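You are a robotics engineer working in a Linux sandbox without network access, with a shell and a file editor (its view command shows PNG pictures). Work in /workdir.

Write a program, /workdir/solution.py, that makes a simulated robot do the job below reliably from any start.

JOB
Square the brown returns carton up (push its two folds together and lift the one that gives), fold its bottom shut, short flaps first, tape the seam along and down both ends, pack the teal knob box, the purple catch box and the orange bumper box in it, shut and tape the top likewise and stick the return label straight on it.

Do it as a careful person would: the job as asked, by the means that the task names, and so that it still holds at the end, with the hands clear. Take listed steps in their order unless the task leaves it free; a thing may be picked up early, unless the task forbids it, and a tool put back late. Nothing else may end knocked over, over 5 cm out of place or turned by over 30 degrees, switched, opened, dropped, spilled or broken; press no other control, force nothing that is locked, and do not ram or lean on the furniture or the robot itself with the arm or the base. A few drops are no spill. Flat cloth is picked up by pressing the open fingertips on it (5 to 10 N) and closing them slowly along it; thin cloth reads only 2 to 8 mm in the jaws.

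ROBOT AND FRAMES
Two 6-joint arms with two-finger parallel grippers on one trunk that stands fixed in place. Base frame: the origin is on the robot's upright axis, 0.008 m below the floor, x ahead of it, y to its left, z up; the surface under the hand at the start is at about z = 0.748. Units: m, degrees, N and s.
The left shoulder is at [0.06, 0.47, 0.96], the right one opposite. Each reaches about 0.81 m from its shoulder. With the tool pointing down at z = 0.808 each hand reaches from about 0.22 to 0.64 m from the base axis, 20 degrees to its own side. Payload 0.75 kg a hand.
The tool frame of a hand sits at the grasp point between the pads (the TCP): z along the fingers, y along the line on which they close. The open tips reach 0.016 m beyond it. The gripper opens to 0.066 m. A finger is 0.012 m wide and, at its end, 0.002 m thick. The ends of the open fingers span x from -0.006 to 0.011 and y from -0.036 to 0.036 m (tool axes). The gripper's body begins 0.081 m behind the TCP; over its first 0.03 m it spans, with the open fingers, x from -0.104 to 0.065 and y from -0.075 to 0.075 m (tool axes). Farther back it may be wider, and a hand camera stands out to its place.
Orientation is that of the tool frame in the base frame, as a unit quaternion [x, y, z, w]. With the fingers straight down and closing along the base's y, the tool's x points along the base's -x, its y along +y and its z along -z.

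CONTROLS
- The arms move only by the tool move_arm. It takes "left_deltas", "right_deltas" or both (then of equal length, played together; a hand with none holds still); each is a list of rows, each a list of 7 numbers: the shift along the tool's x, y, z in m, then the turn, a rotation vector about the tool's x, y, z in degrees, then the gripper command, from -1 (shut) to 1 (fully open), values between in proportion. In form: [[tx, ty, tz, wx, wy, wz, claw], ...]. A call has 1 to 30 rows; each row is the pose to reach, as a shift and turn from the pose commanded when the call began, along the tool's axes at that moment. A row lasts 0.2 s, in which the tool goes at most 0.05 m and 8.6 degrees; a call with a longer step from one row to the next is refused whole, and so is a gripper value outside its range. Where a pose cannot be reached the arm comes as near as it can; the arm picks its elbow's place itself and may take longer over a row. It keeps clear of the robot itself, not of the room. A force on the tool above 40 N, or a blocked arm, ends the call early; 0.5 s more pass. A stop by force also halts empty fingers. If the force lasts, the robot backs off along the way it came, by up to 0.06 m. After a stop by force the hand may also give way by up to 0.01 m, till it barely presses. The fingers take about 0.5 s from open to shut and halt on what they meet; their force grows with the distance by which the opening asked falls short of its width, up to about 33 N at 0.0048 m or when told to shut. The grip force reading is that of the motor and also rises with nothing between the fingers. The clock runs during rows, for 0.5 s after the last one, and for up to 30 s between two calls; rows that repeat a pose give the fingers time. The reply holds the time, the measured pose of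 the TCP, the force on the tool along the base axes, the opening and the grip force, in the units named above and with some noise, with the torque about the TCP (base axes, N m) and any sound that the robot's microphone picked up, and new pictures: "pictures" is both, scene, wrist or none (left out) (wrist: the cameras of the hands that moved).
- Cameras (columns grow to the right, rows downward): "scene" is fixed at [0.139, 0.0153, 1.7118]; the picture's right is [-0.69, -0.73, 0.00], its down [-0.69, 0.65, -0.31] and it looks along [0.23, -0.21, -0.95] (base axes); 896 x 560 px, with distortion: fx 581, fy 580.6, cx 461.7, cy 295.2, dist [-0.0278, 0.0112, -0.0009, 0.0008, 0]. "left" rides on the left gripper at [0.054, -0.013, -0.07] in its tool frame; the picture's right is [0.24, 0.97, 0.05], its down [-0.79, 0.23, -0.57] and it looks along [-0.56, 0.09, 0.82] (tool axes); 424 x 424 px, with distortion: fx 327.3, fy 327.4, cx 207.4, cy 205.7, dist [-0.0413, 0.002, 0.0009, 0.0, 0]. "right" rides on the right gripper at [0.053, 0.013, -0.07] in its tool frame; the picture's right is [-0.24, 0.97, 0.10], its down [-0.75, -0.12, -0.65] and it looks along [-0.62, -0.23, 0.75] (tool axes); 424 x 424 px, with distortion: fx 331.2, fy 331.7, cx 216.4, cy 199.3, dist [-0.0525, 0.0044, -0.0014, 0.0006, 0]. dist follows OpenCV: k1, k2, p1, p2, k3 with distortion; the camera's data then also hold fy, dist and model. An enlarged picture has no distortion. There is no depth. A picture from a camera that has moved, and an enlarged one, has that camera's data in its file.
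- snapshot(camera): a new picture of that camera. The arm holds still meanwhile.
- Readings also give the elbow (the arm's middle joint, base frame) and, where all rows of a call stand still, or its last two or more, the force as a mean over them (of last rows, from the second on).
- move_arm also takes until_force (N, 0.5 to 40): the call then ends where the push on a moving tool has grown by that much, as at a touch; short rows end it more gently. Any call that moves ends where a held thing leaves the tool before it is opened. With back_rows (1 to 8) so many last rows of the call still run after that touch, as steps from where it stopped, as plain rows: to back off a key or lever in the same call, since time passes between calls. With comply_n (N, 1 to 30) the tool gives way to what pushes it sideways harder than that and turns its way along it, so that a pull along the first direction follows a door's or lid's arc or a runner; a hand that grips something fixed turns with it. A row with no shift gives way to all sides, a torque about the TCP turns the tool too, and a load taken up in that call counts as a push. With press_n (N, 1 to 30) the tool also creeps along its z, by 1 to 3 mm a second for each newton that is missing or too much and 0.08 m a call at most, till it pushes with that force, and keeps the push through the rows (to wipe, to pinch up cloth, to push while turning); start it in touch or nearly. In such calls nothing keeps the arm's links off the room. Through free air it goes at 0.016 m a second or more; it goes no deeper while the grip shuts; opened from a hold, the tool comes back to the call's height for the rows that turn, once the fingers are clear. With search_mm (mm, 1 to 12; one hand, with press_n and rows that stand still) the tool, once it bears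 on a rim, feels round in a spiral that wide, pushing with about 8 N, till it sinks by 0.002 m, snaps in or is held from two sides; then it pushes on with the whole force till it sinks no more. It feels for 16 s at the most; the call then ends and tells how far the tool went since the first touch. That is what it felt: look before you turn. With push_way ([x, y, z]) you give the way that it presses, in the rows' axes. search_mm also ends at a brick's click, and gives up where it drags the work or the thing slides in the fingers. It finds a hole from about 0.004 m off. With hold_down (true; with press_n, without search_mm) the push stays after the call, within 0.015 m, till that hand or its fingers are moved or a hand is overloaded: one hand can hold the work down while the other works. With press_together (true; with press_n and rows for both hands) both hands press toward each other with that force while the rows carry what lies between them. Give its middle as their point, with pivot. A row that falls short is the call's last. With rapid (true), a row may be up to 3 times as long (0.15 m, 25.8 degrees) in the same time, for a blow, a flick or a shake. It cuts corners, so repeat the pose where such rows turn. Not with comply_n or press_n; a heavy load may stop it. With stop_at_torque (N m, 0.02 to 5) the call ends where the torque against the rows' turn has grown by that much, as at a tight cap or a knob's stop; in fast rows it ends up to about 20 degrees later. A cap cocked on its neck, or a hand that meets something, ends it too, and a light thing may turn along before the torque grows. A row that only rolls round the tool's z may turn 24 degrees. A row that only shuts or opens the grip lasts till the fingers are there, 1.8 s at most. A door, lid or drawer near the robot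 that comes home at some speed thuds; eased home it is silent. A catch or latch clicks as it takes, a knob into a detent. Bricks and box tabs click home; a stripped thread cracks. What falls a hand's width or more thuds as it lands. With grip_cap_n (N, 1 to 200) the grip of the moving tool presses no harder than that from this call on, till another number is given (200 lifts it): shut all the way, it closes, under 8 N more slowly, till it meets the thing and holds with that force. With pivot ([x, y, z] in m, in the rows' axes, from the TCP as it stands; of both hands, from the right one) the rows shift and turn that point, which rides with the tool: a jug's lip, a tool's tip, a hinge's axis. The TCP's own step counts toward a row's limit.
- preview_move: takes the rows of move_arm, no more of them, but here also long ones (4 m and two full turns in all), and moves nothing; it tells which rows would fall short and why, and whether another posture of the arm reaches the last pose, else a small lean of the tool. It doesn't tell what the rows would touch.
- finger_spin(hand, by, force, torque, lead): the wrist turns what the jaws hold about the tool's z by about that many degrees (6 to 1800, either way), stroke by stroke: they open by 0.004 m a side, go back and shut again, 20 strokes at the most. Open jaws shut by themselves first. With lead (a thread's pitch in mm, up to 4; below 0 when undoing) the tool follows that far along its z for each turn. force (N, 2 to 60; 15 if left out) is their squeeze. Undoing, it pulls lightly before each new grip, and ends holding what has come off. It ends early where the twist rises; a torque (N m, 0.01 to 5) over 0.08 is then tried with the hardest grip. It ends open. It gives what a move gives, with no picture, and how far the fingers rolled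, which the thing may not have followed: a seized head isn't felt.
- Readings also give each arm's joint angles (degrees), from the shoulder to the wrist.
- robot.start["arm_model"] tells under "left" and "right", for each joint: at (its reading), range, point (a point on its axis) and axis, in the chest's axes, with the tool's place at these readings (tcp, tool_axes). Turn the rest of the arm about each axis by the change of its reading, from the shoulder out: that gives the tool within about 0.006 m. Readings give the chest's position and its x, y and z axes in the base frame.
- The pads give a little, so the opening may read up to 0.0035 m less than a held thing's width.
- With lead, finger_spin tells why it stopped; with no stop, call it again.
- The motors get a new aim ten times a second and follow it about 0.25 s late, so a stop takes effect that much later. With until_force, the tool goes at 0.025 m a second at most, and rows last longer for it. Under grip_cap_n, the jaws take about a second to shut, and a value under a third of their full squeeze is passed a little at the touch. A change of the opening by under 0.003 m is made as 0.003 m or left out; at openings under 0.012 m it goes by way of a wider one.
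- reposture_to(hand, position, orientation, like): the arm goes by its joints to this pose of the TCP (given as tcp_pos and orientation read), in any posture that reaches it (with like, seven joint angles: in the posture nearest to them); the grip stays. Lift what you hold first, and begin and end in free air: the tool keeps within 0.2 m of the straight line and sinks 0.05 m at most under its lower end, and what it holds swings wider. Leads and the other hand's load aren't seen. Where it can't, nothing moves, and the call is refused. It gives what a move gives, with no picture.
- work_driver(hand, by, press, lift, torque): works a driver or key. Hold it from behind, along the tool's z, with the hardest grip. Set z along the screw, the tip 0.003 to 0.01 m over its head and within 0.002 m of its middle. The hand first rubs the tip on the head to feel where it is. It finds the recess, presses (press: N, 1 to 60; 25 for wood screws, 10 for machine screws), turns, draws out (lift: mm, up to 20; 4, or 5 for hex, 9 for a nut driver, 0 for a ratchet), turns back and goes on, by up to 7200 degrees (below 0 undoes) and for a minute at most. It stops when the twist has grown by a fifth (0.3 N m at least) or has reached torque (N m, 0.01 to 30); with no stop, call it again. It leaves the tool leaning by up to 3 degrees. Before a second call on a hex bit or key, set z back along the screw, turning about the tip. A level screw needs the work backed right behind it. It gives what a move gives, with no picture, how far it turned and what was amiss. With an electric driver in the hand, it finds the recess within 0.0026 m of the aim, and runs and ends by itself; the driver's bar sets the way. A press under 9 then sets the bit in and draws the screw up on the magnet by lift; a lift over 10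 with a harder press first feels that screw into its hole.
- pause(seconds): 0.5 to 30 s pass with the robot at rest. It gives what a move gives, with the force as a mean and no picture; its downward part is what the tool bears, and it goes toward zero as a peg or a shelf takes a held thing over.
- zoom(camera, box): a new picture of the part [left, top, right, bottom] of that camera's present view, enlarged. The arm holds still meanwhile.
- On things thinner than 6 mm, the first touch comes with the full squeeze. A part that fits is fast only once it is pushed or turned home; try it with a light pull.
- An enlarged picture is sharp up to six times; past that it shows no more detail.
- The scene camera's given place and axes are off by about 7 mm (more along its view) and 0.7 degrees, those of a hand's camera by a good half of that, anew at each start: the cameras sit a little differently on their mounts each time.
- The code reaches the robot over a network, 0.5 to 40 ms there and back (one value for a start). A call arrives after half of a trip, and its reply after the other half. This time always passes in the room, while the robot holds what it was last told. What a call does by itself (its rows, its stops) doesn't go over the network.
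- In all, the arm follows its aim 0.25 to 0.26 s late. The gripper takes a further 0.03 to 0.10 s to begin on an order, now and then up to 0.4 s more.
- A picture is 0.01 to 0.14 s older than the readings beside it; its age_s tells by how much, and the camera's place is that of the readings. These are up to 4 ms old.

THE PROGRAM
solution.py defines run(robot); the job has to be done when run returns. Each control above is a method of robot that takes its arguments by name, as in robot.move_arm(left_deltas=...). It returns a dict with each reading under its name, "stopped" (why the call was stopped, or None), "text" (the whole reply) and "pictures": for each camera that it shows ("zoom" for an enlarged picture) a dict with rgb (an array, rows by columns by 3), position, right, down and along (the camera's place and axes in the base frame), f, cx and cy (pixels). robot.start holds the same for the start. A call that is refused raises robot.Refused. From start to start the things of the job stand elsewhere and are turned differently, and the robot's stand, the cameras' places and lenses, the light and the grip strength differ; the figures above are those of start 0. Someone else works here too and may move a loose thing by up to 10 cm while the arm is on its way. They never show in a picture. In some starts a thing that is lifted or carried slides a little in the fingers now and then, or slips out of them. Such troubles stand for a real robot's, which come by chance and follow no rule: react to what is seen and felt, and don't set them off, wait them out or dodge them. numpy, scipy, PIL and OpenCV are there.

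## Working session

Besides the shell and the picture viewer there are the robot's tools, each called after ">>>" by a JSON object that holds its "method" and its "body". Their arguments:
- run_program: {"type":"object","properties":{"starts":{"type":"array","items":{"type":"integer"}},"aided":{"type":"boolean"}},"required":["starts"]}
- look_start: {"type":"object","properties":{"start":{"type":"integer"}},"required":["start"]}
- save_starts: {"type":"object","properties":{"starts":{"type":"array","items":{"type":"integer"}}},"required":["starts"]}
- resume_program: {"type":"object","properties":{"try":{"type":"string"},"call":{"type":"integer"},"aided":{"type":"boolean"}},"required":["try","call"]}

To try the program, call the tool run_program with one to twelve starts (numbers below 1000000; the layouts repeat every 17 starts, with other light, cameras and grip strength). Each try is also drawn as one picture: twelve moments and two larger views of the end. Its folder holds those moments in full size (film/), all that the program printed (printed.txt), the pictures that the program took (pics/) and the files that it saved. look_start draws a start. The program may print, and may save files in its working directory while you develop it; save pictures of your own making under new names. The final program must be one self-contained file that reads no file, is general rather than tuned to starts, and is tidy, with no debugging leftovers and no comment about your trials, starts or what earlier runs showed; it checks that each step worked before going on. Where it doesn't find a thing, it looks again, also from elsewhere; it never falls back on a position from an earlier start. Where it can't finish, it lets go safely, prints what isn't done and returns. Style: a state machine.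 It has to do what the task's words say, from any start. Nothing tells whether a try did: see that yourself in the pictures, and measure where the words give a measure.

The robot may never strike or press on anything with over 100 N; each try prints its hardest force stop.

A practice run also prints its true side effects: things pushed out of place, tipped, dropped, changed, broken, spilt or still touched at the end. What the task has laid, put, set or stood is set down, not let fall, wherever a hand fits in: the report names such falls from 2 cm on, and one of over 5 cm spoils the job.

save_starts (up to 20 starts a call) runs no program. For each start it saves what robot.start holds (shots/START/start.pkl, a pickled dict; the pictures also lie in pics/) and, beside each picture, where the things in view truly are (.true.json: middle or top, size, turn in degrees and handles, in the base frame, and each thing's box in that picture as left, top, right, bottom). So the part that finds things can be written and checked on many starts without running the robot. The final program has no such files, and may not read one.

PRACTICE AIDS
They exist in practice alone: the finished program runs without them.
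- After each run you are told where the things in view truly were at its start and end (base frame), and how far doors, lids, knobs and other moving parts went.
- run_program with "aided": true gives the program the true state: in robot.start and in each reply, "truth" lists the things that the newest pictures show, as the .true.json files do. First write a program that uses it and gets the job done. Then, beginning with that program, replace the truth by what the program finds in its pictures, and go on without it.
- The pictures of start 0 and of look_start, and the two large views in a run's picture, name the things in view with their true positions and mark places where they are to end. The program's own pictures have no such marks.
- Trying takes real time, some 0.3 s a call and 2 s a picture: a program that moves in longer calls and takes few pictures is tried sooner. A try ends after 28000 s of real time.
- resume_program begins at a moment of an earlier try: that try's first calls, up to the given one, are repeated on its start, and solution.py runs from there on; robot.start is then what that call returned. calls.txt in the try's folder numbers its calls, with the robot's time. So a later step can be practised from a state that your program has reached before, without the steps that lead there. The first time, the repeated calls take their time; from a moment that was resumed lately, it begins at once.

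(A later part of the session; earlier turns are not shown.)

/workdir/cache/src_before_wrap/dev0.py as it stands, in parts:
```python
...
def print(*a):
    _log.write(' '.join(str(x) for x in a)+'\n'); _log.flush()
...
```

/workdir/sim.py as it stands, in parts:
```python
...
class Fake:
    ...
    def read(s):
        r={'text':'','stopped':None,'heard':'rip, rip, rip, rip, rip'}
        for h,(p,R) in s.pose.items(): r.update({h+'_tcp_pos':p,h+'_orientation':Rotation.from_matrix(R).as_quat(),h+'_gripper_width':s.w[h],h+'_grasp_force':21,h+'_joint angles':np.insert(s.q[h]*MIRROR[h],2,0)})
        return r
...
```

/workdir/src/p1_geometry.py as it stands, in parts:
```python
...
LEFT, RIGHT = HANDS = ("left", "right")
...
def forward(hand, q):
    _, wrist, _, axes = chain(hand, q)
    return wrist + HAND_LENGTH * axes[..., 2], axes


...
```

View /workdir/runs/096_start516/film.png

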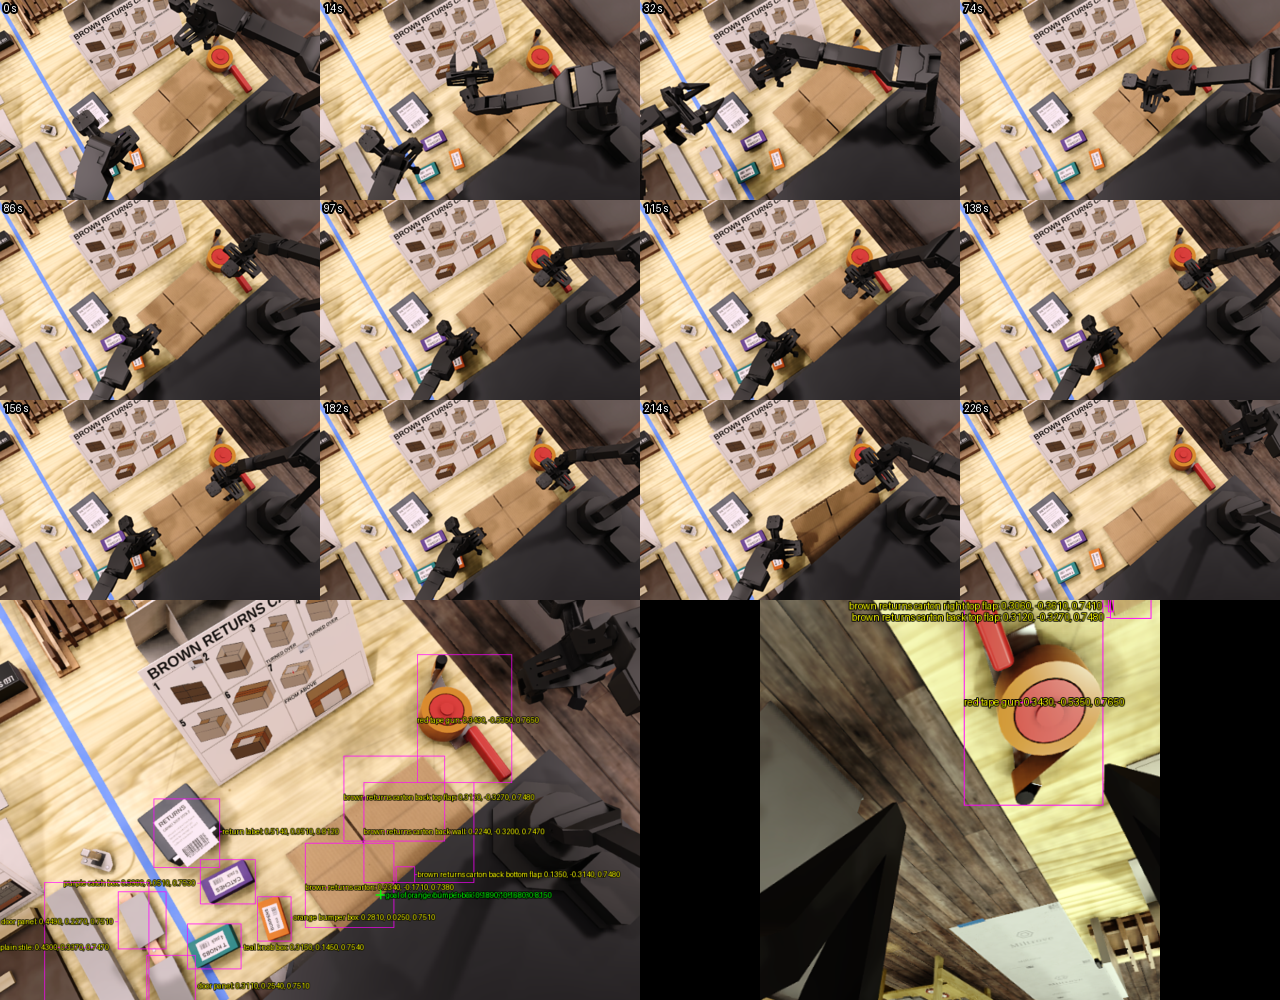

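```bash
cd /workdir; cat G; for r in 094_start315 094_start312 094_start412; do echo $r; awk '/STATE OPEN_UP/{p=1} /STATE SQUARE/{p=0} p' runs/$r/log.txt | grep -v "STATE\|carton (" | sed 's/^\[\([0-9]*\) [0-9]*\]/\1/; s/0\.\([0-9]\)/.\1/g; s/\.0\b//g' | cut -c1-110; done
```

```text
#!/bin/bash
# G start from to : log lines by call number (last run of that start, or NNN_startK)
R=$(ls -d runs/*_start$1 runs/$1 2>/dev/null | tail -1); awk -F'[][ ]' -v a=$2 -v b=$3 '$2>=a && $2<=b' $R/log.txt | grep -v "PRINT" | sed 's/==== STATE/==/; s/Setback//; s/; the commanded pose.*//; s/\([^0-9]\)0\./\1./g; s/, / /g' | cut -c1-${W:-190}
094_start315
51 T [0,-1,0] [-1,0,-1] | LW=2 [.298, -.149, .752] y-8 t0
53 T [0,0,1] [-4,4,-2] | LW=2 [.299, -.145, .752] y-81 t0
53   miss -.00208
55 T [2,-3,2] [-4,-1,-2] | LW=2 [.299, -.145, .752] y-81 t0
57 T [2,-3,2] [1,0,-1] | LW=2 [.299, -.145, .752] y-81 t0
59 T [2,0,1] [-4,4,-2] | LW=2 [.299, -.145, .752] y-81 t0
59   miss -6.51e-05
61 T [2,0,1] [-11,2,-1] | LW=2 [.298, -.142, .752] y-81 t0
61   push 1.02 .00358
63 T [2,0,1] [-11,2,0] | LW=6 [.298, -.142, .752] y-81 t0
63   push 1.01 .0037
65 T [2,-1,1] [-10,0,-1] | LW=10 [.298, -.142, .754] y-81 t1
65   push 1 .00271
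67 T [2,0,1] [-3,-4,0] | LW=2 [.299, -.139, .772] y-8 t11
67   push 1.28 -.00264
70 FAIL pop_open<open_up Setback('the carton has not opened')
71 T | LW=2 [.297, -.141, .755] y-82 t2
71 PRINT Setback in OPEN_UP: the carton has not opened
83 drag (0 -.015)
94 T [-2,4,-2] [-1,0,0] | LW=2 [.3, -.154, .752] y-83 t0
96 T [-2,4,1] [-4,3,-1] | LW=2 [.3, -.152, .752] y-83 t0
96   miss .000188
98 T [-1,3,1] [-14,7,0] | LW=2 [.3, -.145, .752] y-84 t0
98   push .776 .00478
100 T [-1,2,1] [-14,6,0] | LW=2 [.3, -.145, .755] y-85 t2
100   push .851 .00465
102 T [0,1,1] [-11,6,0] | LW=13 [.301, -.145, .752] y-84 t0
102   push .787 .00505
104 T [0,1,1] [-6,4,-1] | LW=23 [.303, -.145, .756] y-83 t2
104   push .665 .00388
106 T [0,-1,1] [-1,1,0] | LB=4 LW=78 [.31, -.147, .752] y-82 t0
106   push .656
094_start312
38 T [0,1,-1] [-1,1,-1] | LW=2 [.303, -.196, .738] y-88 t0
40 T [0,1,-1] [-3,3,-2] | LW=2 [.304, -.191, .738] y-88 t0
40   miss -.00161
42 T [2,-3,3] [-6,1,-3] | LW=2 [.305, -.193, .74] y-88 t1
44 T [0,1,-1] [0,-1,0] | LW=2 [.305, -.193, .738] y-89 t0
46 T [0,1,-1] [-3,4,-1] | LW=2 [.305, -.191, .738] y-89 t0
46   miss .000484
48 T [0,2,-1] [-11,3,0] | LW=2 [.302, -.189, .738] y-91 t0
48   push 1.16 .000872
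50 T [1,1,-1] [-10,3,2] | LW=7 [.302, -.189, .738] y-91 t0
50   push 1.17 .00118
52 T [1,1,-1] [-11,2,-1] | BB=4 LW=12 RB=-3 [.302, -.189, .74] y-91 t1
52   push 1.13 .000844
54 T [1,1,-1] [-9,14,0] | LW=2 [.303, -.19, .738] y-9 t0
54   push .0182 .0127
57 FAIL pop_open<open_up Setback('the carton has not opened')
58 T | LW=2 [.303, -.19, .742] y-9 t2
58 PRINT Setback in OPEN_UP: the carton has not opened
70 drag (0 0)
76 T [-1,2,-3] [-2,0,0] | LW=2 [.303, -.19, .738] y-9 t0
78 T [-1,3,-1] [-2,3,0] | LW=2 [.303, -.184, .738] y-91 t0
78   miss .00146
80 T [1,-1,0] [-3,0,-1] | LW=2 [.303, -.184, .739] y-91 t0
82 T [-1,3,-3] [0,0,0] | LW=2 [.303, -.185, .738] y-91 t0
84 T [-1,3,-1] [-2,4,0] | LW=2 [.303, -.183, .738] y-91 t0
84   miss -.000418
86 T [2,4,-2] [-8,5,2] | LW=2 [.304, -.18, .738] y-92 t0
86   push 1.24 .000817
88 T [3,3,-1] [-7,5,4] | LW=8 [.305, -.18, .738] y-93 t0
88   push 1.24 .00114
90 T [3,3,-1] [-9,4,1] | BB=6 LW=11 RB=-5 [.305, -.18, .741] y-93 t1
90   push 1.18 .00054
92 T [4,3,-2] [-11,14,0] | LW=2 [.306, -.18, .739] y-92 t0
92   push .0286 .0103
95 FAIL pop_open<open_up Setback('the carton has not opened')
96 T | LW=2 [.306, -.18, .742] y-92 t2
96 PRINT Setback in OPEN_UP: the carton has not opened
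108 drag (0 0)
114 T [-2,3,-3] [0,0,0] | LW=2 [.307, -.181, .738] y-93 t0
116 T [-2,4,-2] [-2,3,-1] | LW=2 [.307, -.179, .738] y-93 t0
116   miss -.00118
118 T [0,0,0] [-3,0,-2] | LW=2 [.307, -.18, .738] y-93 t0
120 T [-2,3,-3] [-1,-1,-1] | LW=2 [.307, -.18, .738] y-93 t0
122 T [0,3,-1] [-3,3,-1] | LW=2 [.307, -.179, .738] y-93 t0
122   miss -.000288
124 T [0,3,-1] [-10,3,0] | LW=2 [.31, -.176, .738] y-92 t0
124   push 1.07 .000785
126 T [0,2,-1] [-9,3,1] | LW=6 [.31, -.176, .738] y-92 t0
126   push 1.08 .000675
128 T [0,2,-2] [-7,3,1] | LW=14 [.31, -.176, .738] y-92 t0
128   push .95 .000954
130 T [0,1,-2] [-4,6,1] | LW=30 [.311, -.177, .738] y-91 t0
130   push .524 .00417
132 T [0,0,-2] [1,-3,-1] | LW=78 [.313, -.178, .739] y-9 t0
132   push 1.37
094_start412
51 T [-2,3,-2] [0,-1,0] | LW=2 [.336, -.032, .745] y-72 t0
53 T [-1,3,1] [-5,5,-2] | LW=2 [.334, -.027, .745] y-72 t0
53   miss -.00209
55 T [-2,1,-1] [-3,-1,-4] | LW=2 [.334, -.028, .745] y-72 t0
57 T [-4,3,-3] [0,-1,-1] | LW=2 [.335, -.028, .745] y-72 t0
59 T [-3,2,1] [-5,5,-2] | LW=2 [.334, -.027, .745] y-72 t0
59   miss -.000584
61 T [-2,1,1] [-5,-2,-2] | LW=2 [.339, -.025, .745] y-69 t0
61   push 1.01 -.000742
63 T [-2,0,1] [-2,-1,1] | LW=7 [.34, -.024, .745] y-69 t0
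63   push 1.01 -.000414
65 T [-1,-1,1] [-2,0,2] | LW=15 [.34, -.024, .745] y-69 t0
65   push .979 .000532
67 T [-2,-1,0] [-4,7,1] | LW=30 [.341, -.025, .745] y-68 t0
67   push .78 .00758
69 T [-2,-2,0] [0,0,0] | LW=78 [.347, -.023, .746] y-65 t0
69   push .979
```

```bash
cd /workdir && python3 - <<'E'
exec(open('/workdir/off.py').read())
import json
for d,ns in (('094_start315',(58,60,62,64,66)),('094_start312',(45,47,49,51)),('094_start412',(58,60,62,64,66))):
    K={}
    for l in open('runs/'+d+'/kp.txt'):
        h,qc,qr,f,mo,n=json.loads(l); K[h,n]=(np.array(qc),np.array(qr),np.array(f),np.array(mo))
    print(d)
    for h in (RIGHT,LEFT):
      for n in ns:
        qc,qr,f,mo=K[h,n]; p=forward(h,qr)[0]
        print(' ',h[0],n,qr.round(),(qc-qr).round(1),f.round(),mo.round(1),(p*1000).round())
E
```

```text
094_start315
  r 58 [   3.   15.  139.   25.   30. -120.] [ 0.1 -0.5 -0.1 -0.2  0.4  0.5] [ 3. -0. -0.] [-0.  -0.1  0.1] [ 322. -408.  756.]
  r 60 [   4.   15.  139.   25.   32. -118.] [ 4.4 -0.3  0.1  1.6  0.9 -0.8] [  4. -19.   0.] [-0.3 -0.2 -0.2] [ 314. -406.  757.]
  r 62 [   4.   12.  139.   24.   34. -117.] [ 4.6 -1.  -0.   1.2  0.9 -0.1] [  8. -18.  -6.] [-0.3 -0.2 -0.3] [ 314. -405.  767.]
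  r 64 [   4.    8.  138.   21.   37. -112.] [ 4.3 -1.1 -0.4  1.7  0.7 -1. ] [  5. -19.  -6.] [-0.4 -0.2 -0.1] [ 314. -403.  787.]
  r 66 [   5.    1.  136.   19.   45. -109.] [ 3.7 -1.  -0.4  1.4  0.5  0.2] [  3. -14.  -3.] [-0.1 -0.2 -0.2] [ 320. -395.  826.]
  l 58 [-63.  41.  92. -22.  24. -51.] [-0.3  0.3 -0.5  0.1 -0.1  0.1] [-5. 10. 10.] [-0.3 -0.2  0.2] [277. -34. 747.]
  l 60 [-63.  41.  92. -22.  24. -50.] [-1.1  0.3 -0.8 -0.1 -1.2 -0.2] [-4. 16. 17.] [ 0.4  0.2 -0.2] [277. -34. 747.]
  l 62 [-63.  41.  92. -21.  24. -51.] [-1.1  0.1 -0.7 -0.2 -1.3  0. ] [-5. 19. 16.] [ 0.   0.1 -0. ] [277. -34. 747.]
  l 64 [-63.  41.  93. -22.  23. -50.] [-1.1  0.  -0.6  0.6 -0.7 -0.7] [-2. 10. 14.] [ 0.1  0.2 -0.2] [277. -34. 747.]
  l 66 [-63.  41.  93. -21.  23. -51.] [-0.6  0.1  0.2 -0.5  0.2  0.9] [ 2.  1. 10.] [-0.2  0.   0.1] [277. -33. 747.]
094_start312
  r 45 [  -8.   14.  145.   29.   27. -127.] [-0.  -0.3  0.1  0.4  0.3 -0.6] [ 4. -2. -1.] [0.  0.1 0.1] [ 291. -453.  746.]
  r 47 [  -8.   14.  145.   29.   29. -125.] [ 4.3 -0.1  0.3  1.7  1.4 -1.5] [  3. -24.   0.] [-0.4 -0.2 -0.3] [ 283. -450.  747.]
  r 49 [  -8.   11.  145.   28.   31. -124.] [ 4.6 -0.7  0.3  0.8  1.1 -0.7] [  4. -23.  -5.] [-0.3 -0.2 -0.4] [ 284. -449.  758.]
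  r 51 [  -7.    7.  145.   24.   35. -119.] [ 4.2 -1.1 -0.1  1.   1.2 -0.8] [  3. -20.  -8.] [-0.3 -0.1 -0.4] [ 283. -447.  775.]
  l 45 [-62.  49.  79. -27.  27. -44.] [-0.3  0.2 -0.8  0.3  0.2 -0.5] [-3.  8.  8.] [-0.1 -0.2  0. ] [302. -81. 741.]
  l 47 [-62.  49.  79. -26.  27. -44.] [-1.4  0.2 -0.8 -0.7 -1.2  0.2] [-8. 24. 17.] [ 0.   0.1 -0. ] [303. -81. 741.]
  l 49 [-62.  49.  79. -27.  27. -44.] [-1.5  0.  -0.9 -0.2 -1.1 -0.5] [-1. 13. 15.] [ 0.4  0.4 -0.2] [303. -81. 741.]
  l 51 [-62.  49.  79. -27.  27. -44.] [-1.4 -0.2 -0.5 -0.2 -1.  -0.2] [-1. 13. 14.] [ 0.   0.2 -0.2] [303. -81. 741.]
094_start412
  r 58 [ 20.  33. 103.  21.  47. -98.] [ 0.4 -0.4 -0.3  0.2  0.   0.2] [ 0. -2.  2.] [-0.1  0.1  0.1] [ 433. -274.  754.]
  r 60 [ 20.  33. 103.  21.  48. -98.] [ 6.7 -0.3 -0.9  2.1  0.8  1.1] [ -0. -22.   1.] [-0.  -0.3  0. ] [ 431. -274.  754.]
  r 62 [ 20.  32. 102.  20.  49. -97.] [ 6.6 -1.7 -0.6  2.   0.6  1. ] [  8. -17.  -6.] [-0.1 -0.2 -0. ] [ 434. -273.  766.]
  r 64 [ 21.  29. 102.  19.  52. -96.] [ 6.4 -1.4 -0.9  2.1  0.6  1.2] [  5. -19.  -3.] [-0.1 -0.2  0.1] [ 433. -268.  788.]
  r 66 [ 22.  25. 100.  20.  57. -93.] [ 3.3 -1.5 -0.7  1.3  0.4  0.9] [ 3. -8. -3.] [-0.2 -0.3  0.1] [ 428. -253.  825.]
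  l 58 [ -63.   29.  120.   36.    4. -130.] [ 0.1  0.7 -0.6  1.3 -0.5 -1.2] [-11.  17.  23.] [-0.   0.2 -0.1] [278.  70. 745.]
  l 60 [ -63.   30.  119.   39.    4. -133.] [-0.4  0.4 -1.3 -2.1 -1.4  1.4] [-11.  22.  23.] [ 0.4  0.2 -0. ] [279.  68. 746.]
  l 62 [ -62.   30.  119.   40.    3. -134.] [-0.4  0.4 -1.2 -2.9 -1.3  2.2] [-10.  22.  22.] [ 0.3  0.2 -0. ] [279.  68. 746.]
  l 64 [ -62.   30.  119.   42.    3. -135.] [-0.3  0.2 -0.9 -3.7 -1.2  3. ] [-10.  17.  20.] [ 0.2  0.1 -0. ] [279.  68. 746.]
  l 66 [ -62.   29.  120.   36.    3. -130.] [-0.3  0.2 -0.1  2.7  0.2 -3.2] [-2.  4.  9.] [-0.  -0.1 -0.2] [278.  68. 745.]
```

```bash
cd /workdir && ls && wc -l src/*.py && sed -n 1,330p src/p7_carton.py
```

```text
B
DRY
F
FAILS
G
L
P
PIC
PP
R
S
T
TC
TT
__pycache__
_e.py
build.sh
cache
dry.py
dry.sh
ed.py
exp
final.py
last.sh
mk.sh
mont.py
off.py
pics
runs
shots
sim.py
solution.py
src
start0
v
wrap.py
   156 src/dev0.py
    86 src/harness.py
   219 src/p1_geometry.py
   395 src/p2_motion.py
   210 src/p3_cameras.py
   157 src/p4_fitting.py
   197 src/p5_things.py
   365 src/p6_bench.py
   534 src/p7_carton.py
   180 src/p8_boxes.py
   286 src/p9_tape.py
   119 src/p9b_label.py
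   253 src/p9c_job.py
     6 src/q_run.py
  3163 total
# ---------------------------------------------------------------- opening the carton

SHEET = Slab(HALF_WIDTH * X, np.eye(3), vec(HALF_WIDTH + HALF_LENGTH, HALF_HEIGHT + FLAP, 0.015))
LEFT_OF_SHEET = Slab(-HALF_LENGTH * X, np.eye(3), vec(0.046, HALF_HEIGHT + FLAP, 0.045))
FLAT_CORNER = 2
# Corner angles with the force between the folds; then with the push on the upper fold, along and down.
SQUEEZE = [(2, 3), (2, 19), (6, 20), (14, 19), (30, 13), (45, 9), (60, 7), (72, 6), (80, 6)]
OVERFOLD = [(82, 6, 17), (95, 4, 16), (105, 2.5, 12), (115, 2, 9), (125, 2, 7), (136, 2.5, 6)]
EASE_OFF = [(120, 2, 2), (105, 1.5, 1), (90, 0, 0), (78, 0, 0)]


def folds(params, corner):
    """The lying carton's low left fold and its right one, at a corner angle."""
    origin, axes = pose_of(params)
    low = origin + axes @ vec(-HALF_LENGTH, 0, BOARD)
    return low, low + 2 * axes @ vec(HALF_LENGTH + HALF_WIDTH * cos(corner), 0, HALF_WIDTH * sin(corner))


def slid(params, by):
    return np.r_[params[:2] + by[:2], params[2:]]


def squeeze_path(hand, params, start, offset, swing, pitch):
    """Down beside a fold, then against it and along with it as the carton opens from a corner angle."""
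    along, across = heading(params[2]), heading(params[2] + 90)
    reach = np.linalg.norm((folds(params, start)[1] - SHOULDER[RIGHT])[:2])
    most = min(MOST_LAG * JOINT_STIFFNESS[0] / reach ** 2, np.interp(start, *zip(*SQUEEZE[2:])))
    path = []
    for corner, force in SQUEEZE:
        corner = max(corner, start)
        low, high = folds(params, corner)
        push = min(force, most) * unit(high - low)
        if hand == LEFT:
            place = low + offset * across - (0.006 + BOARD * sin(corner)) * along - 0.0025 * Z
            path.append(Waypoint(place, aim(params[2] + swing, pitch, -90), SHUT,
                                 0.35 * push * (1, 1, 0) - min(1.5 * force, 7) * Z))
        else:
            axes = aim(params[2] + 180 + swing, np.interp(corner, (10, 80), (pitch, 74)))
            path.append(Waypoint(high + offset * across + 0.003 * axes[:, 0], axes, -0.4, -push))
    beside = moved(path[0], 0.006 * along if hand == RIGHT else 0.003 * Z - 0.001 * along)
    return [moved(beside, 0.1 * Z), moved(beside, 0.03 * Z), beside] + path


def best_squeeze(mover, params, corner, ignore=()):
    """Paths for both hands with the flat carton at a place, and how easy they are."""
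    styles = {LEFT: itertools.product((0, -0.02, 0.02), (0, 15), (52, 57, 62, 45)),
              RIGHT: itertools.product((0, -0.02, 0.02), (0,), (62, 70, 78))}
    paths, eases = {}, {}
    for hand in HANDS:
        paths[hand], eases[hand] = easiest(
            (squeeze_path(hand, params, corner, *style) for style in styles[hand]),
            lambda path: mover.ease(hand, path[2::3], (FLAT, CARTON, TABLE, *ignore)))
    return paths, min(eases.values())


def opening_room(mover, params):
    """The space on the table that must be free of boxes for the carton to be opened at a place."""
    paths, ease = best_squeeze(mover, params, FLAT_CORNER)
    free_paths, free_ease = best_squeeze(mover, params, FLAT_CORNER, BOXES)
    hand = (paths if ease >= min(free_ease, 0.4) else free_paths)[LEFT][3]
    origin, axes = pose_of(params)
    balls = zip(*arm_balls(LEFT, inverse(LEFT, hand.place, hand.axes), SHUT))
    return ([placed(slab, origin, axes) for slab in (SHEET, LEFT_OF_SHEET)]
            + [Slab(centre, axes, np.full(3, radius))
               for centre, radius in balls if centre[2] - radius < origin[2] + 0.05])


def place_to_open(bench):
    """The flat carton's parameters at the nearest place where both hands get at its folds."""
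    params = bench.things[FLAT].params

    def at(slab, by):
        return [placed(slab, *pose_of(slid(params, by)))]

    def slide_ease(by):
        rooms = [bench.room(at(SHEET, share * by), FIXTURES) for share in (0, 0.5, 1)]
        free = params[0] + by[0] > bench.edge + 0.09 and min(rooms) >= min(rooms[0], 0.006)
        return 1 if free or not by.any() else -9

    def pinch_ease(by):
        tube, standing = (Carton(posture, np.r_[slid(params, by)[:4], 90, 0, 0, 0, 0])
                          for posture in (LYING, BOTTOM_UP))
        return easiest(PINCH_STYLES[::3], lambda style: bench.mover.ease(
            style[0], pinch_path(tube, standing, *style[1:])[:4], (FLAT, *BOXES)))[1] + 0.3

    shifts = [length * heading(way) for length in (0.015, 0.03, 0.05, 0.07, 0.1, 0.13) for way in range(270, -90, -20)]
    return slid(params, easiest(
        [NOUGHT] + shifts, slide_ease, lambda by: bench.room(at(LEFT_OF_SHEET, by), FIXTURES) / 0.01 - 0.7,
        lambda by: best_squeeze(bench.mover, slid(params, by), FLAT_CORNER, BOXES)[1],
        lambda by: bench.box_ease(opening_room(bench.mover, slid(params, by))), pinch_ease)[0])


def drag_flat(bench, goal):
    """The open right fingertips press on the flat carton and slide it."""
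    flat = bench.things[FLAT]

    def drag_path(pitch):
        origin, axes = flat.pose
        by = pose_of(goal)[0] - origin
        place = origin + axes @ vec(HALF_WIDTH, 0, FOLD_HEIGHT + BOARD)
        down = Waypoint(place, aim(bearing(RIGHT, place), pitch), OPEN, -8 * Z)
        return [moved(down, 0.1 * Z), moved(down, 0.005 * Z), down, down._replace(force=3 * unit(by) - 8 * Z),
                Waypoint(place + by, down.axes, OPEN, 3 * unit(by) - 8 * Z), moved(down, by),
                moved(down, by + 0.06 * Z)]

    bench.mover.go(0.06, **bench.approach(FLAT, lambda: {RIGHT: easiest(
        map(drag_path, (80, 90, 100, 65)), lambda path: bench.mover.ease(RIGHT, path, (FLAT, TABLE)))[0]}))
    flat.params = goal
    bench.note(FLAT)


def leave_folds(mover, paths):
    """Lets the carton down again and, if it is flat, holds it there while the left fingertips come out of its fold."""
    mover.go(0.03, **{hand: path[3:4] for hand, path in paths.items()})
    inward = unit(paths[RIGHT][3].force)
    if inward[2] > -0.05:
        press = moved(paths[RIGHT][3], 0.06 * inward + 0.004 * Z)._replace(force=-8 * Z)
        mover.go(0.05, right=[*(moved(paths[RIGHT][2], up * Z - 0.005 * inward) for up in (0, 0.02)),
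                              moved(press, 0.02 * Z), press])
        mover.go(0.04, left=[moved(paths[LEFT][2], 0.01 * inward + up * Z) for up in (0, 0.02)])


def pop_open(bench, higher):
    """Pushes the two folds together and lifts the right one until the carton stands nearly square.

    The right fingertips must meet their fold at just its height, or by so much `higher`.
    """
    mover = bench.mover
    name = CARTON if CARTON in bench.things else FLAT

    def plan():
        params = bench.things[name].params
        return best_squeeze(mover, params, params[4] if name == CARTON else FLAT_CORNER)[0]

    def go(speed, part):
        mover.go(speed, **{hand: path[part] for hand, path in paths.items()})
        TRACE(mover, bench, True)

    paths = bench.approach(name, plan)
    bench.rivals = [Carton(LYING, np.r_[bench.things[name].params[:4], 88, 0, 0, 0, 0])]
    height = paths[RIGHT][3].place[2] + higher
    for _ in range(4):
        go(0.07, slice(1, 3))
        go(0.02, slice(3, 4))
        miss = mover.true_pose(RIGHT)[0][2] - height
        LOG("  miss", miss)
        if abs(miss) < 0.0008:
            break
        paths[RIGHT][2:5] = [waypoint._replace(place=waypoint.place - 0.8 * miss * Z) for waypoint in paths[RIGHT][2:5]]
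        go(0.04, slice(2, 3))
    inward = unit(paths[RIGHT][4].force)
    slack = (mover.error(RIGHT) @ inward) * inward
    paths[RIGHT][4:7] = [waypoint._replace(place=waypoint.place + slack) for waypoint in paths[RIGHT][4:7]]
    nearer = []
    for index, speed in enumerate((0.04, 0.006, 0.012, 0.03), 4):
        go(speed, slice(index, index + 1))
        nearer.append(mover.closing_in())
        LOG("  push", mover.push(RIGHT), nearer[-1])
        if mover.push(RIGHT) < 0.25 or nearer[-1] < nearer[0] - 0.005:
            leave_folds(mover, paths)
            raise Setback("the carton has not opened")
    bench.note(CARTON, bench.rivals.pop())
    go(0.05, slice(8, None))
    LOG("  push", mover.push(RIGHT))


def overfold(bench):
    """With the right fingers in the upper fold, bends the creases on so far that they spring back to square."""
    mover = bench.mover
    carton, start = bench.things[CARTON], mover.arms[RIGHT].waypoint

    def held(corner, push, down):
        by = folds(carton.params, corner)[1] - folds(carton.params, SQUEEZE[-1][0])[1]
        return Waypoint(start.place + by, start.axes, start.claw, -push * carton.along - down * Z)

    mover.go(right=[held(*OVERFOLD[0])])
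    mover.go(left=[moved(mover.arms[LEFT].waypoint, up * Z - back * carton.along)
                   for up, back in ((0.01, 0.004), (0.07, 0.03), (0.15, 0.14))])
    TRACE(mover, bench, True)
    for step in OVERFOLD[1:]:
        mover.go(0.05, right=[held(*step)])
        TRACE(mover, bench, step[0] in (105, 136))
    mover.wait(20)
    mover.go(0.05, right=[held(*step) for step in EASE_OFF])
    mover.shift(right=0.05 * Z + 0.02 * carton.along)
    bench.look(CARTON, step_back=True, corners=range(20, 110, 5))


# ---------------------------------------------------------------- carrying and turning it

SLIDE_FORCE, CLAMP_FORCE, CLAMP_OPENING = 6, 10, 0.056
WALL_STYLES = {LEFT: [(azimuth, pitch, sense) for pitch in (50, 30, 15) for azimuth in (-60, -85, -40)
                      for sense in (1, -1)],
               RIGHT: [(azimuth, pitch, sense) for pitch in (35, 45, 25, 60) for azimuth in (90, 115)
                       for sense in (1, -1)]}
TURNING_STYLES = {LEFT: [None], RIGHT: WALL_STYLES[RIGHT]}
PINCH_STYLES = [(hand, slant, sense, on_way) for hand, slants in ((RIGHT, (15, 25, 0, 40, 52)), (LEFT, (-55, -40)))
                for slant in slants for sense in (-1, 1) for on_way in (0.5, 1, 0)]
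SWING_OUT = 0.035  # how far the foot of a carton that is stood up may hang out to its left side


def pinch_path(carton, goal, slant, sense, on_way, side=LEFT_SIDE):
    """The way of a hand that takes the carton by a long flap, lifts it, swings it up if it lies, and sets it down."""
    hinge, axes = carton.hinge(side)
    fingers = carton.axes @ vec(-sin(slant), 0, -cos(slant))
    hand, dipped = (frame(fingers - dip * Z, sense * axes[:, 0]) for dip in (0, 0.3 * (carton.posture == LYING)))
    pinch = hinge + (FLAP - 0.022) * axes[:, 2] - hand @ PAD_MIDDLE
    stations = [(0, carton.centre[2] + 0.055, 0), (on_way / 2, goal.centre[2] + 0.03, 0.05)]
    stations += [(on_way, goal.centre[2] + 0.05, share) for share in (0.1, 0.3, 0.5, 0.7, 0.9)]
    stations += [(1, goal.centre[2] + up, share) for up, share in ((0.045, 0.92), (0.008, 0.95), (0, 1))]
    path = [Waypoint(pinch - back * dipped[:, 2] + up * Z, dipped, 0.2)
            for back, up in ((0.034 / cos(slant), 0.04), (0.034 / cos(slant), -0.004), (0, 0.002))]
    for way, height, share in stations:
        centre, yaw = carton.toward(goal, way, height)
        turned = turn(2, yaw - carton.yaw) @ to_matrix(share * (goal.posture - carton.posture) * carton.along)
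        path.append(Waypoint(centre + turned @ (pinch - carton.centre), turned @ hand, SHUT))
    return path + [moved(path[-1], 0.036 * Z)._replace(claw=0.2)]


def best_pinch(mover, carton, goal, ignore=()):
    sides = [LEFT_SIDE] if carton.posture == LYING else [side for side in LONG_FLAPS if carton.flaps[side] < UNFOLDED]
    (hand, path), ease = easiest(((hand, pinch_path(carton, goal, *style, side))
                                  for hand, *style in PINCH_STYLES for side in sides),
                                 lambda way: mover.ease(*way, (FLAT, CARTON, *ignore)))
    return {hand: path}, ease


def standing_ease(bench, carton):
    """Rates a place for the carton by its distance from the table's edge, the robot and what must stay where it is."""
    back = carton.centre - abs(carton.axes[0]) @ carton.footprint(0).half * X
    return min((carton.centre[0] - bench.edge - 0.08) / 0.04,
               (back - SHOULDER_PLATE.centre - SHOULDER_PLATE.half)[0] / 0.02,
               bench.room([carton.footprint()], FIXTURES) / 0.02)


def nearest_stand(bench, near, posture, yaws, room, *eases):
    """The carton standing at a free place, as near to another (x, y, yaw) as the work there allows.

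    For a place, `yaws` gives the ways to turn it, `room` the slabs that the work takes up and `eases` how easy it is.
    """
    grid = itertools.product(np.arange(0.3, 0.56, 0.015), np.arange(-0.29, -0.05, 0.015))
    spots = [near] + [vec(x, y, yaw) for x, y in grid for yaw in yaws(vec(x, y, 0))]
    spots.sort(key=lambda spot: np.linalg.norm((spot - near) / (1, 1, 500)))
    stand, rating = easiest((Carton(posture, vec(*spot, bench.table, 90, 0, 0, 0, 0)) for spot in spots),
                            functools.partial(standing_ease, bench),
                            lambda carton: bench.box_ease(room(carton)), *eases)
    LOG("spot", stand.params[:3], rating)
    require(rating > 0, "there is no good place for the carton")
    return stand


def next_stand(bench, goal):
    """The goal if one hand can carry the carton there, else a place on the way."""
    def ease(carton, stand):
        swung = stand.with_params(slid(stand.params, SWING_OUT * stand.across * (carton.posture == LYING)))
        return min(best_pinch(bench.mover, carton, stand, BOXES)[1], bench.room([swung.footprint()], FIXTURES) / 0.02)

    carton = bench.things[CARTON]
    LOG("pinch", ease(carton, goal))
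    if ease(carton, goal) > (0.45 if carton.posture == LYING else 0.1):
        return goal
    return nearest_stand(bench, goal.params[:3], goal.posture, lambda _: (-50, -80), lambda stand: [stand.footprint()],
                         functools.partial(ease, carton), lambda stand: ease(stand, goal) + 0.4)


def carry_by_flap(bench, goal):
    """Stands the open carton at a place with one hand; between two, the bare tube would fold up."""
    mover = bench.mover
    (hand, path), = bench.approach(CARTON, lambda: best_pinch(mover, bench.things[CARTON], goal)[0]).items()
    mover.go(0.07, **{hand: path[1:3]})
    mover.grip(hand, SHUT, grip_cap_n=200)
    bench.rivals = [goal.with_params(np.r_[goal.params[:5], bench.things[CARTON].flaps])]
    bench.lift(hand, Cargo(CARTON, BOARD, 0, NO_BALLS), 0.05)
    mover.go(0.1, **{hand: path[3:-1]})
    mover.check_hold(hand)
    mover.grip(hand, path[-1].claw)
    mover.arms[hand].cargo = EMPTY
    bench.note(CARTON, bench.rivals[0])
    mover.go(**{hand: path[-1:]})
    bench.look(CARTON, step_back=True)
    bench.rivals = []


def fingers_on(point, inward, wish, sense):
    """The pose of shut fingers on a face, leaning from `inward` toward the direction wished for.

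    Their tips hold best with the whole edge on the face, so they lean about that edge.
    """
    edge = unit(np.cross(inward, wish))
    along = to_matrix(45 * edge) @ inward
    axes = frame(along, sense * np.cross(along, edge))
    return point - axes @ PAD_MIDDLE, axes


def on_wall(side, centre, yaw, force, azimuth, pitch, sense):
    inward = -heading(yaw + 90 * side)
    depth = END_FACE if side in SHORT_FLAPS else HALF_WIDTH + BOARD
    return Waypoint(*fingers_on(centre - (depth + 0.002) * inward, inward, aim(azimuth, pitch)[:, 2], sense), SHUT,
                    force * inward)


def in_and_out(path):
    """A path on which a hand bears on a wall, with the way up to the wall and away from it."""
    first, last = (moved(waypoint, -0.02 * unit(waypoint.force)) for waypoint in (path[0], path[-1]))
    return [moved(first, 0.07 * Z - 0.02 * unit(path[0].force)), first, moved(path[0], NOUGHT), *path,
            moved(path[-1], NOUGHT), moved(last, 0.01 * Z), moved(last, 0.06 * Z - 0.01 * unit(path[-1].force))]


def sliding_path(hand, style, carton, goal, walls):
    """The way of a hand that bears on its wall while the carton is slid over the table."""
    return in_and_out([on_wall(walls[hand], *carton.toward(goal, share, carton.centre[2]), SLIDE_FORCE, *style)
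                       for share in (0, 0.5, 1)])


def turning_path(hand, style, carton):
    """The way of a hand that bears on an end wall while the carton is lifted, turned over and set down.

    The shut right fingers are a pivot. The open left ones drive the roll; they hold only when about square to the wall.
    """
    foot = carton.params[[0, 1, 3]]
    stations = [(carton.centre[2] - foot[2], 0, 0, force) for force in (3, 7, CLAMP_FORCE)]
    stations += [(0.175, share, 0, CLAMP_FORCE) for share in np.linspace(0, 1, 9)]
    stations += [(HALF_HEIGHT + up, 1, dip, CLAMP_FORCE) for up, dip in ((0.047, 0), (0.004, 20))]
    path = []
    for height, share, dip, force in stations:
        if hand == RIGHT:
            path.append(on_wall(FAR_END, foot + height * Z, carton.yaw, force, *style))
        else:
            axes = aim(carton.yaw, dip, 180 * share - 90)
            point = foot + height * Z - (END_FACE + 0.002) * carton.along
```

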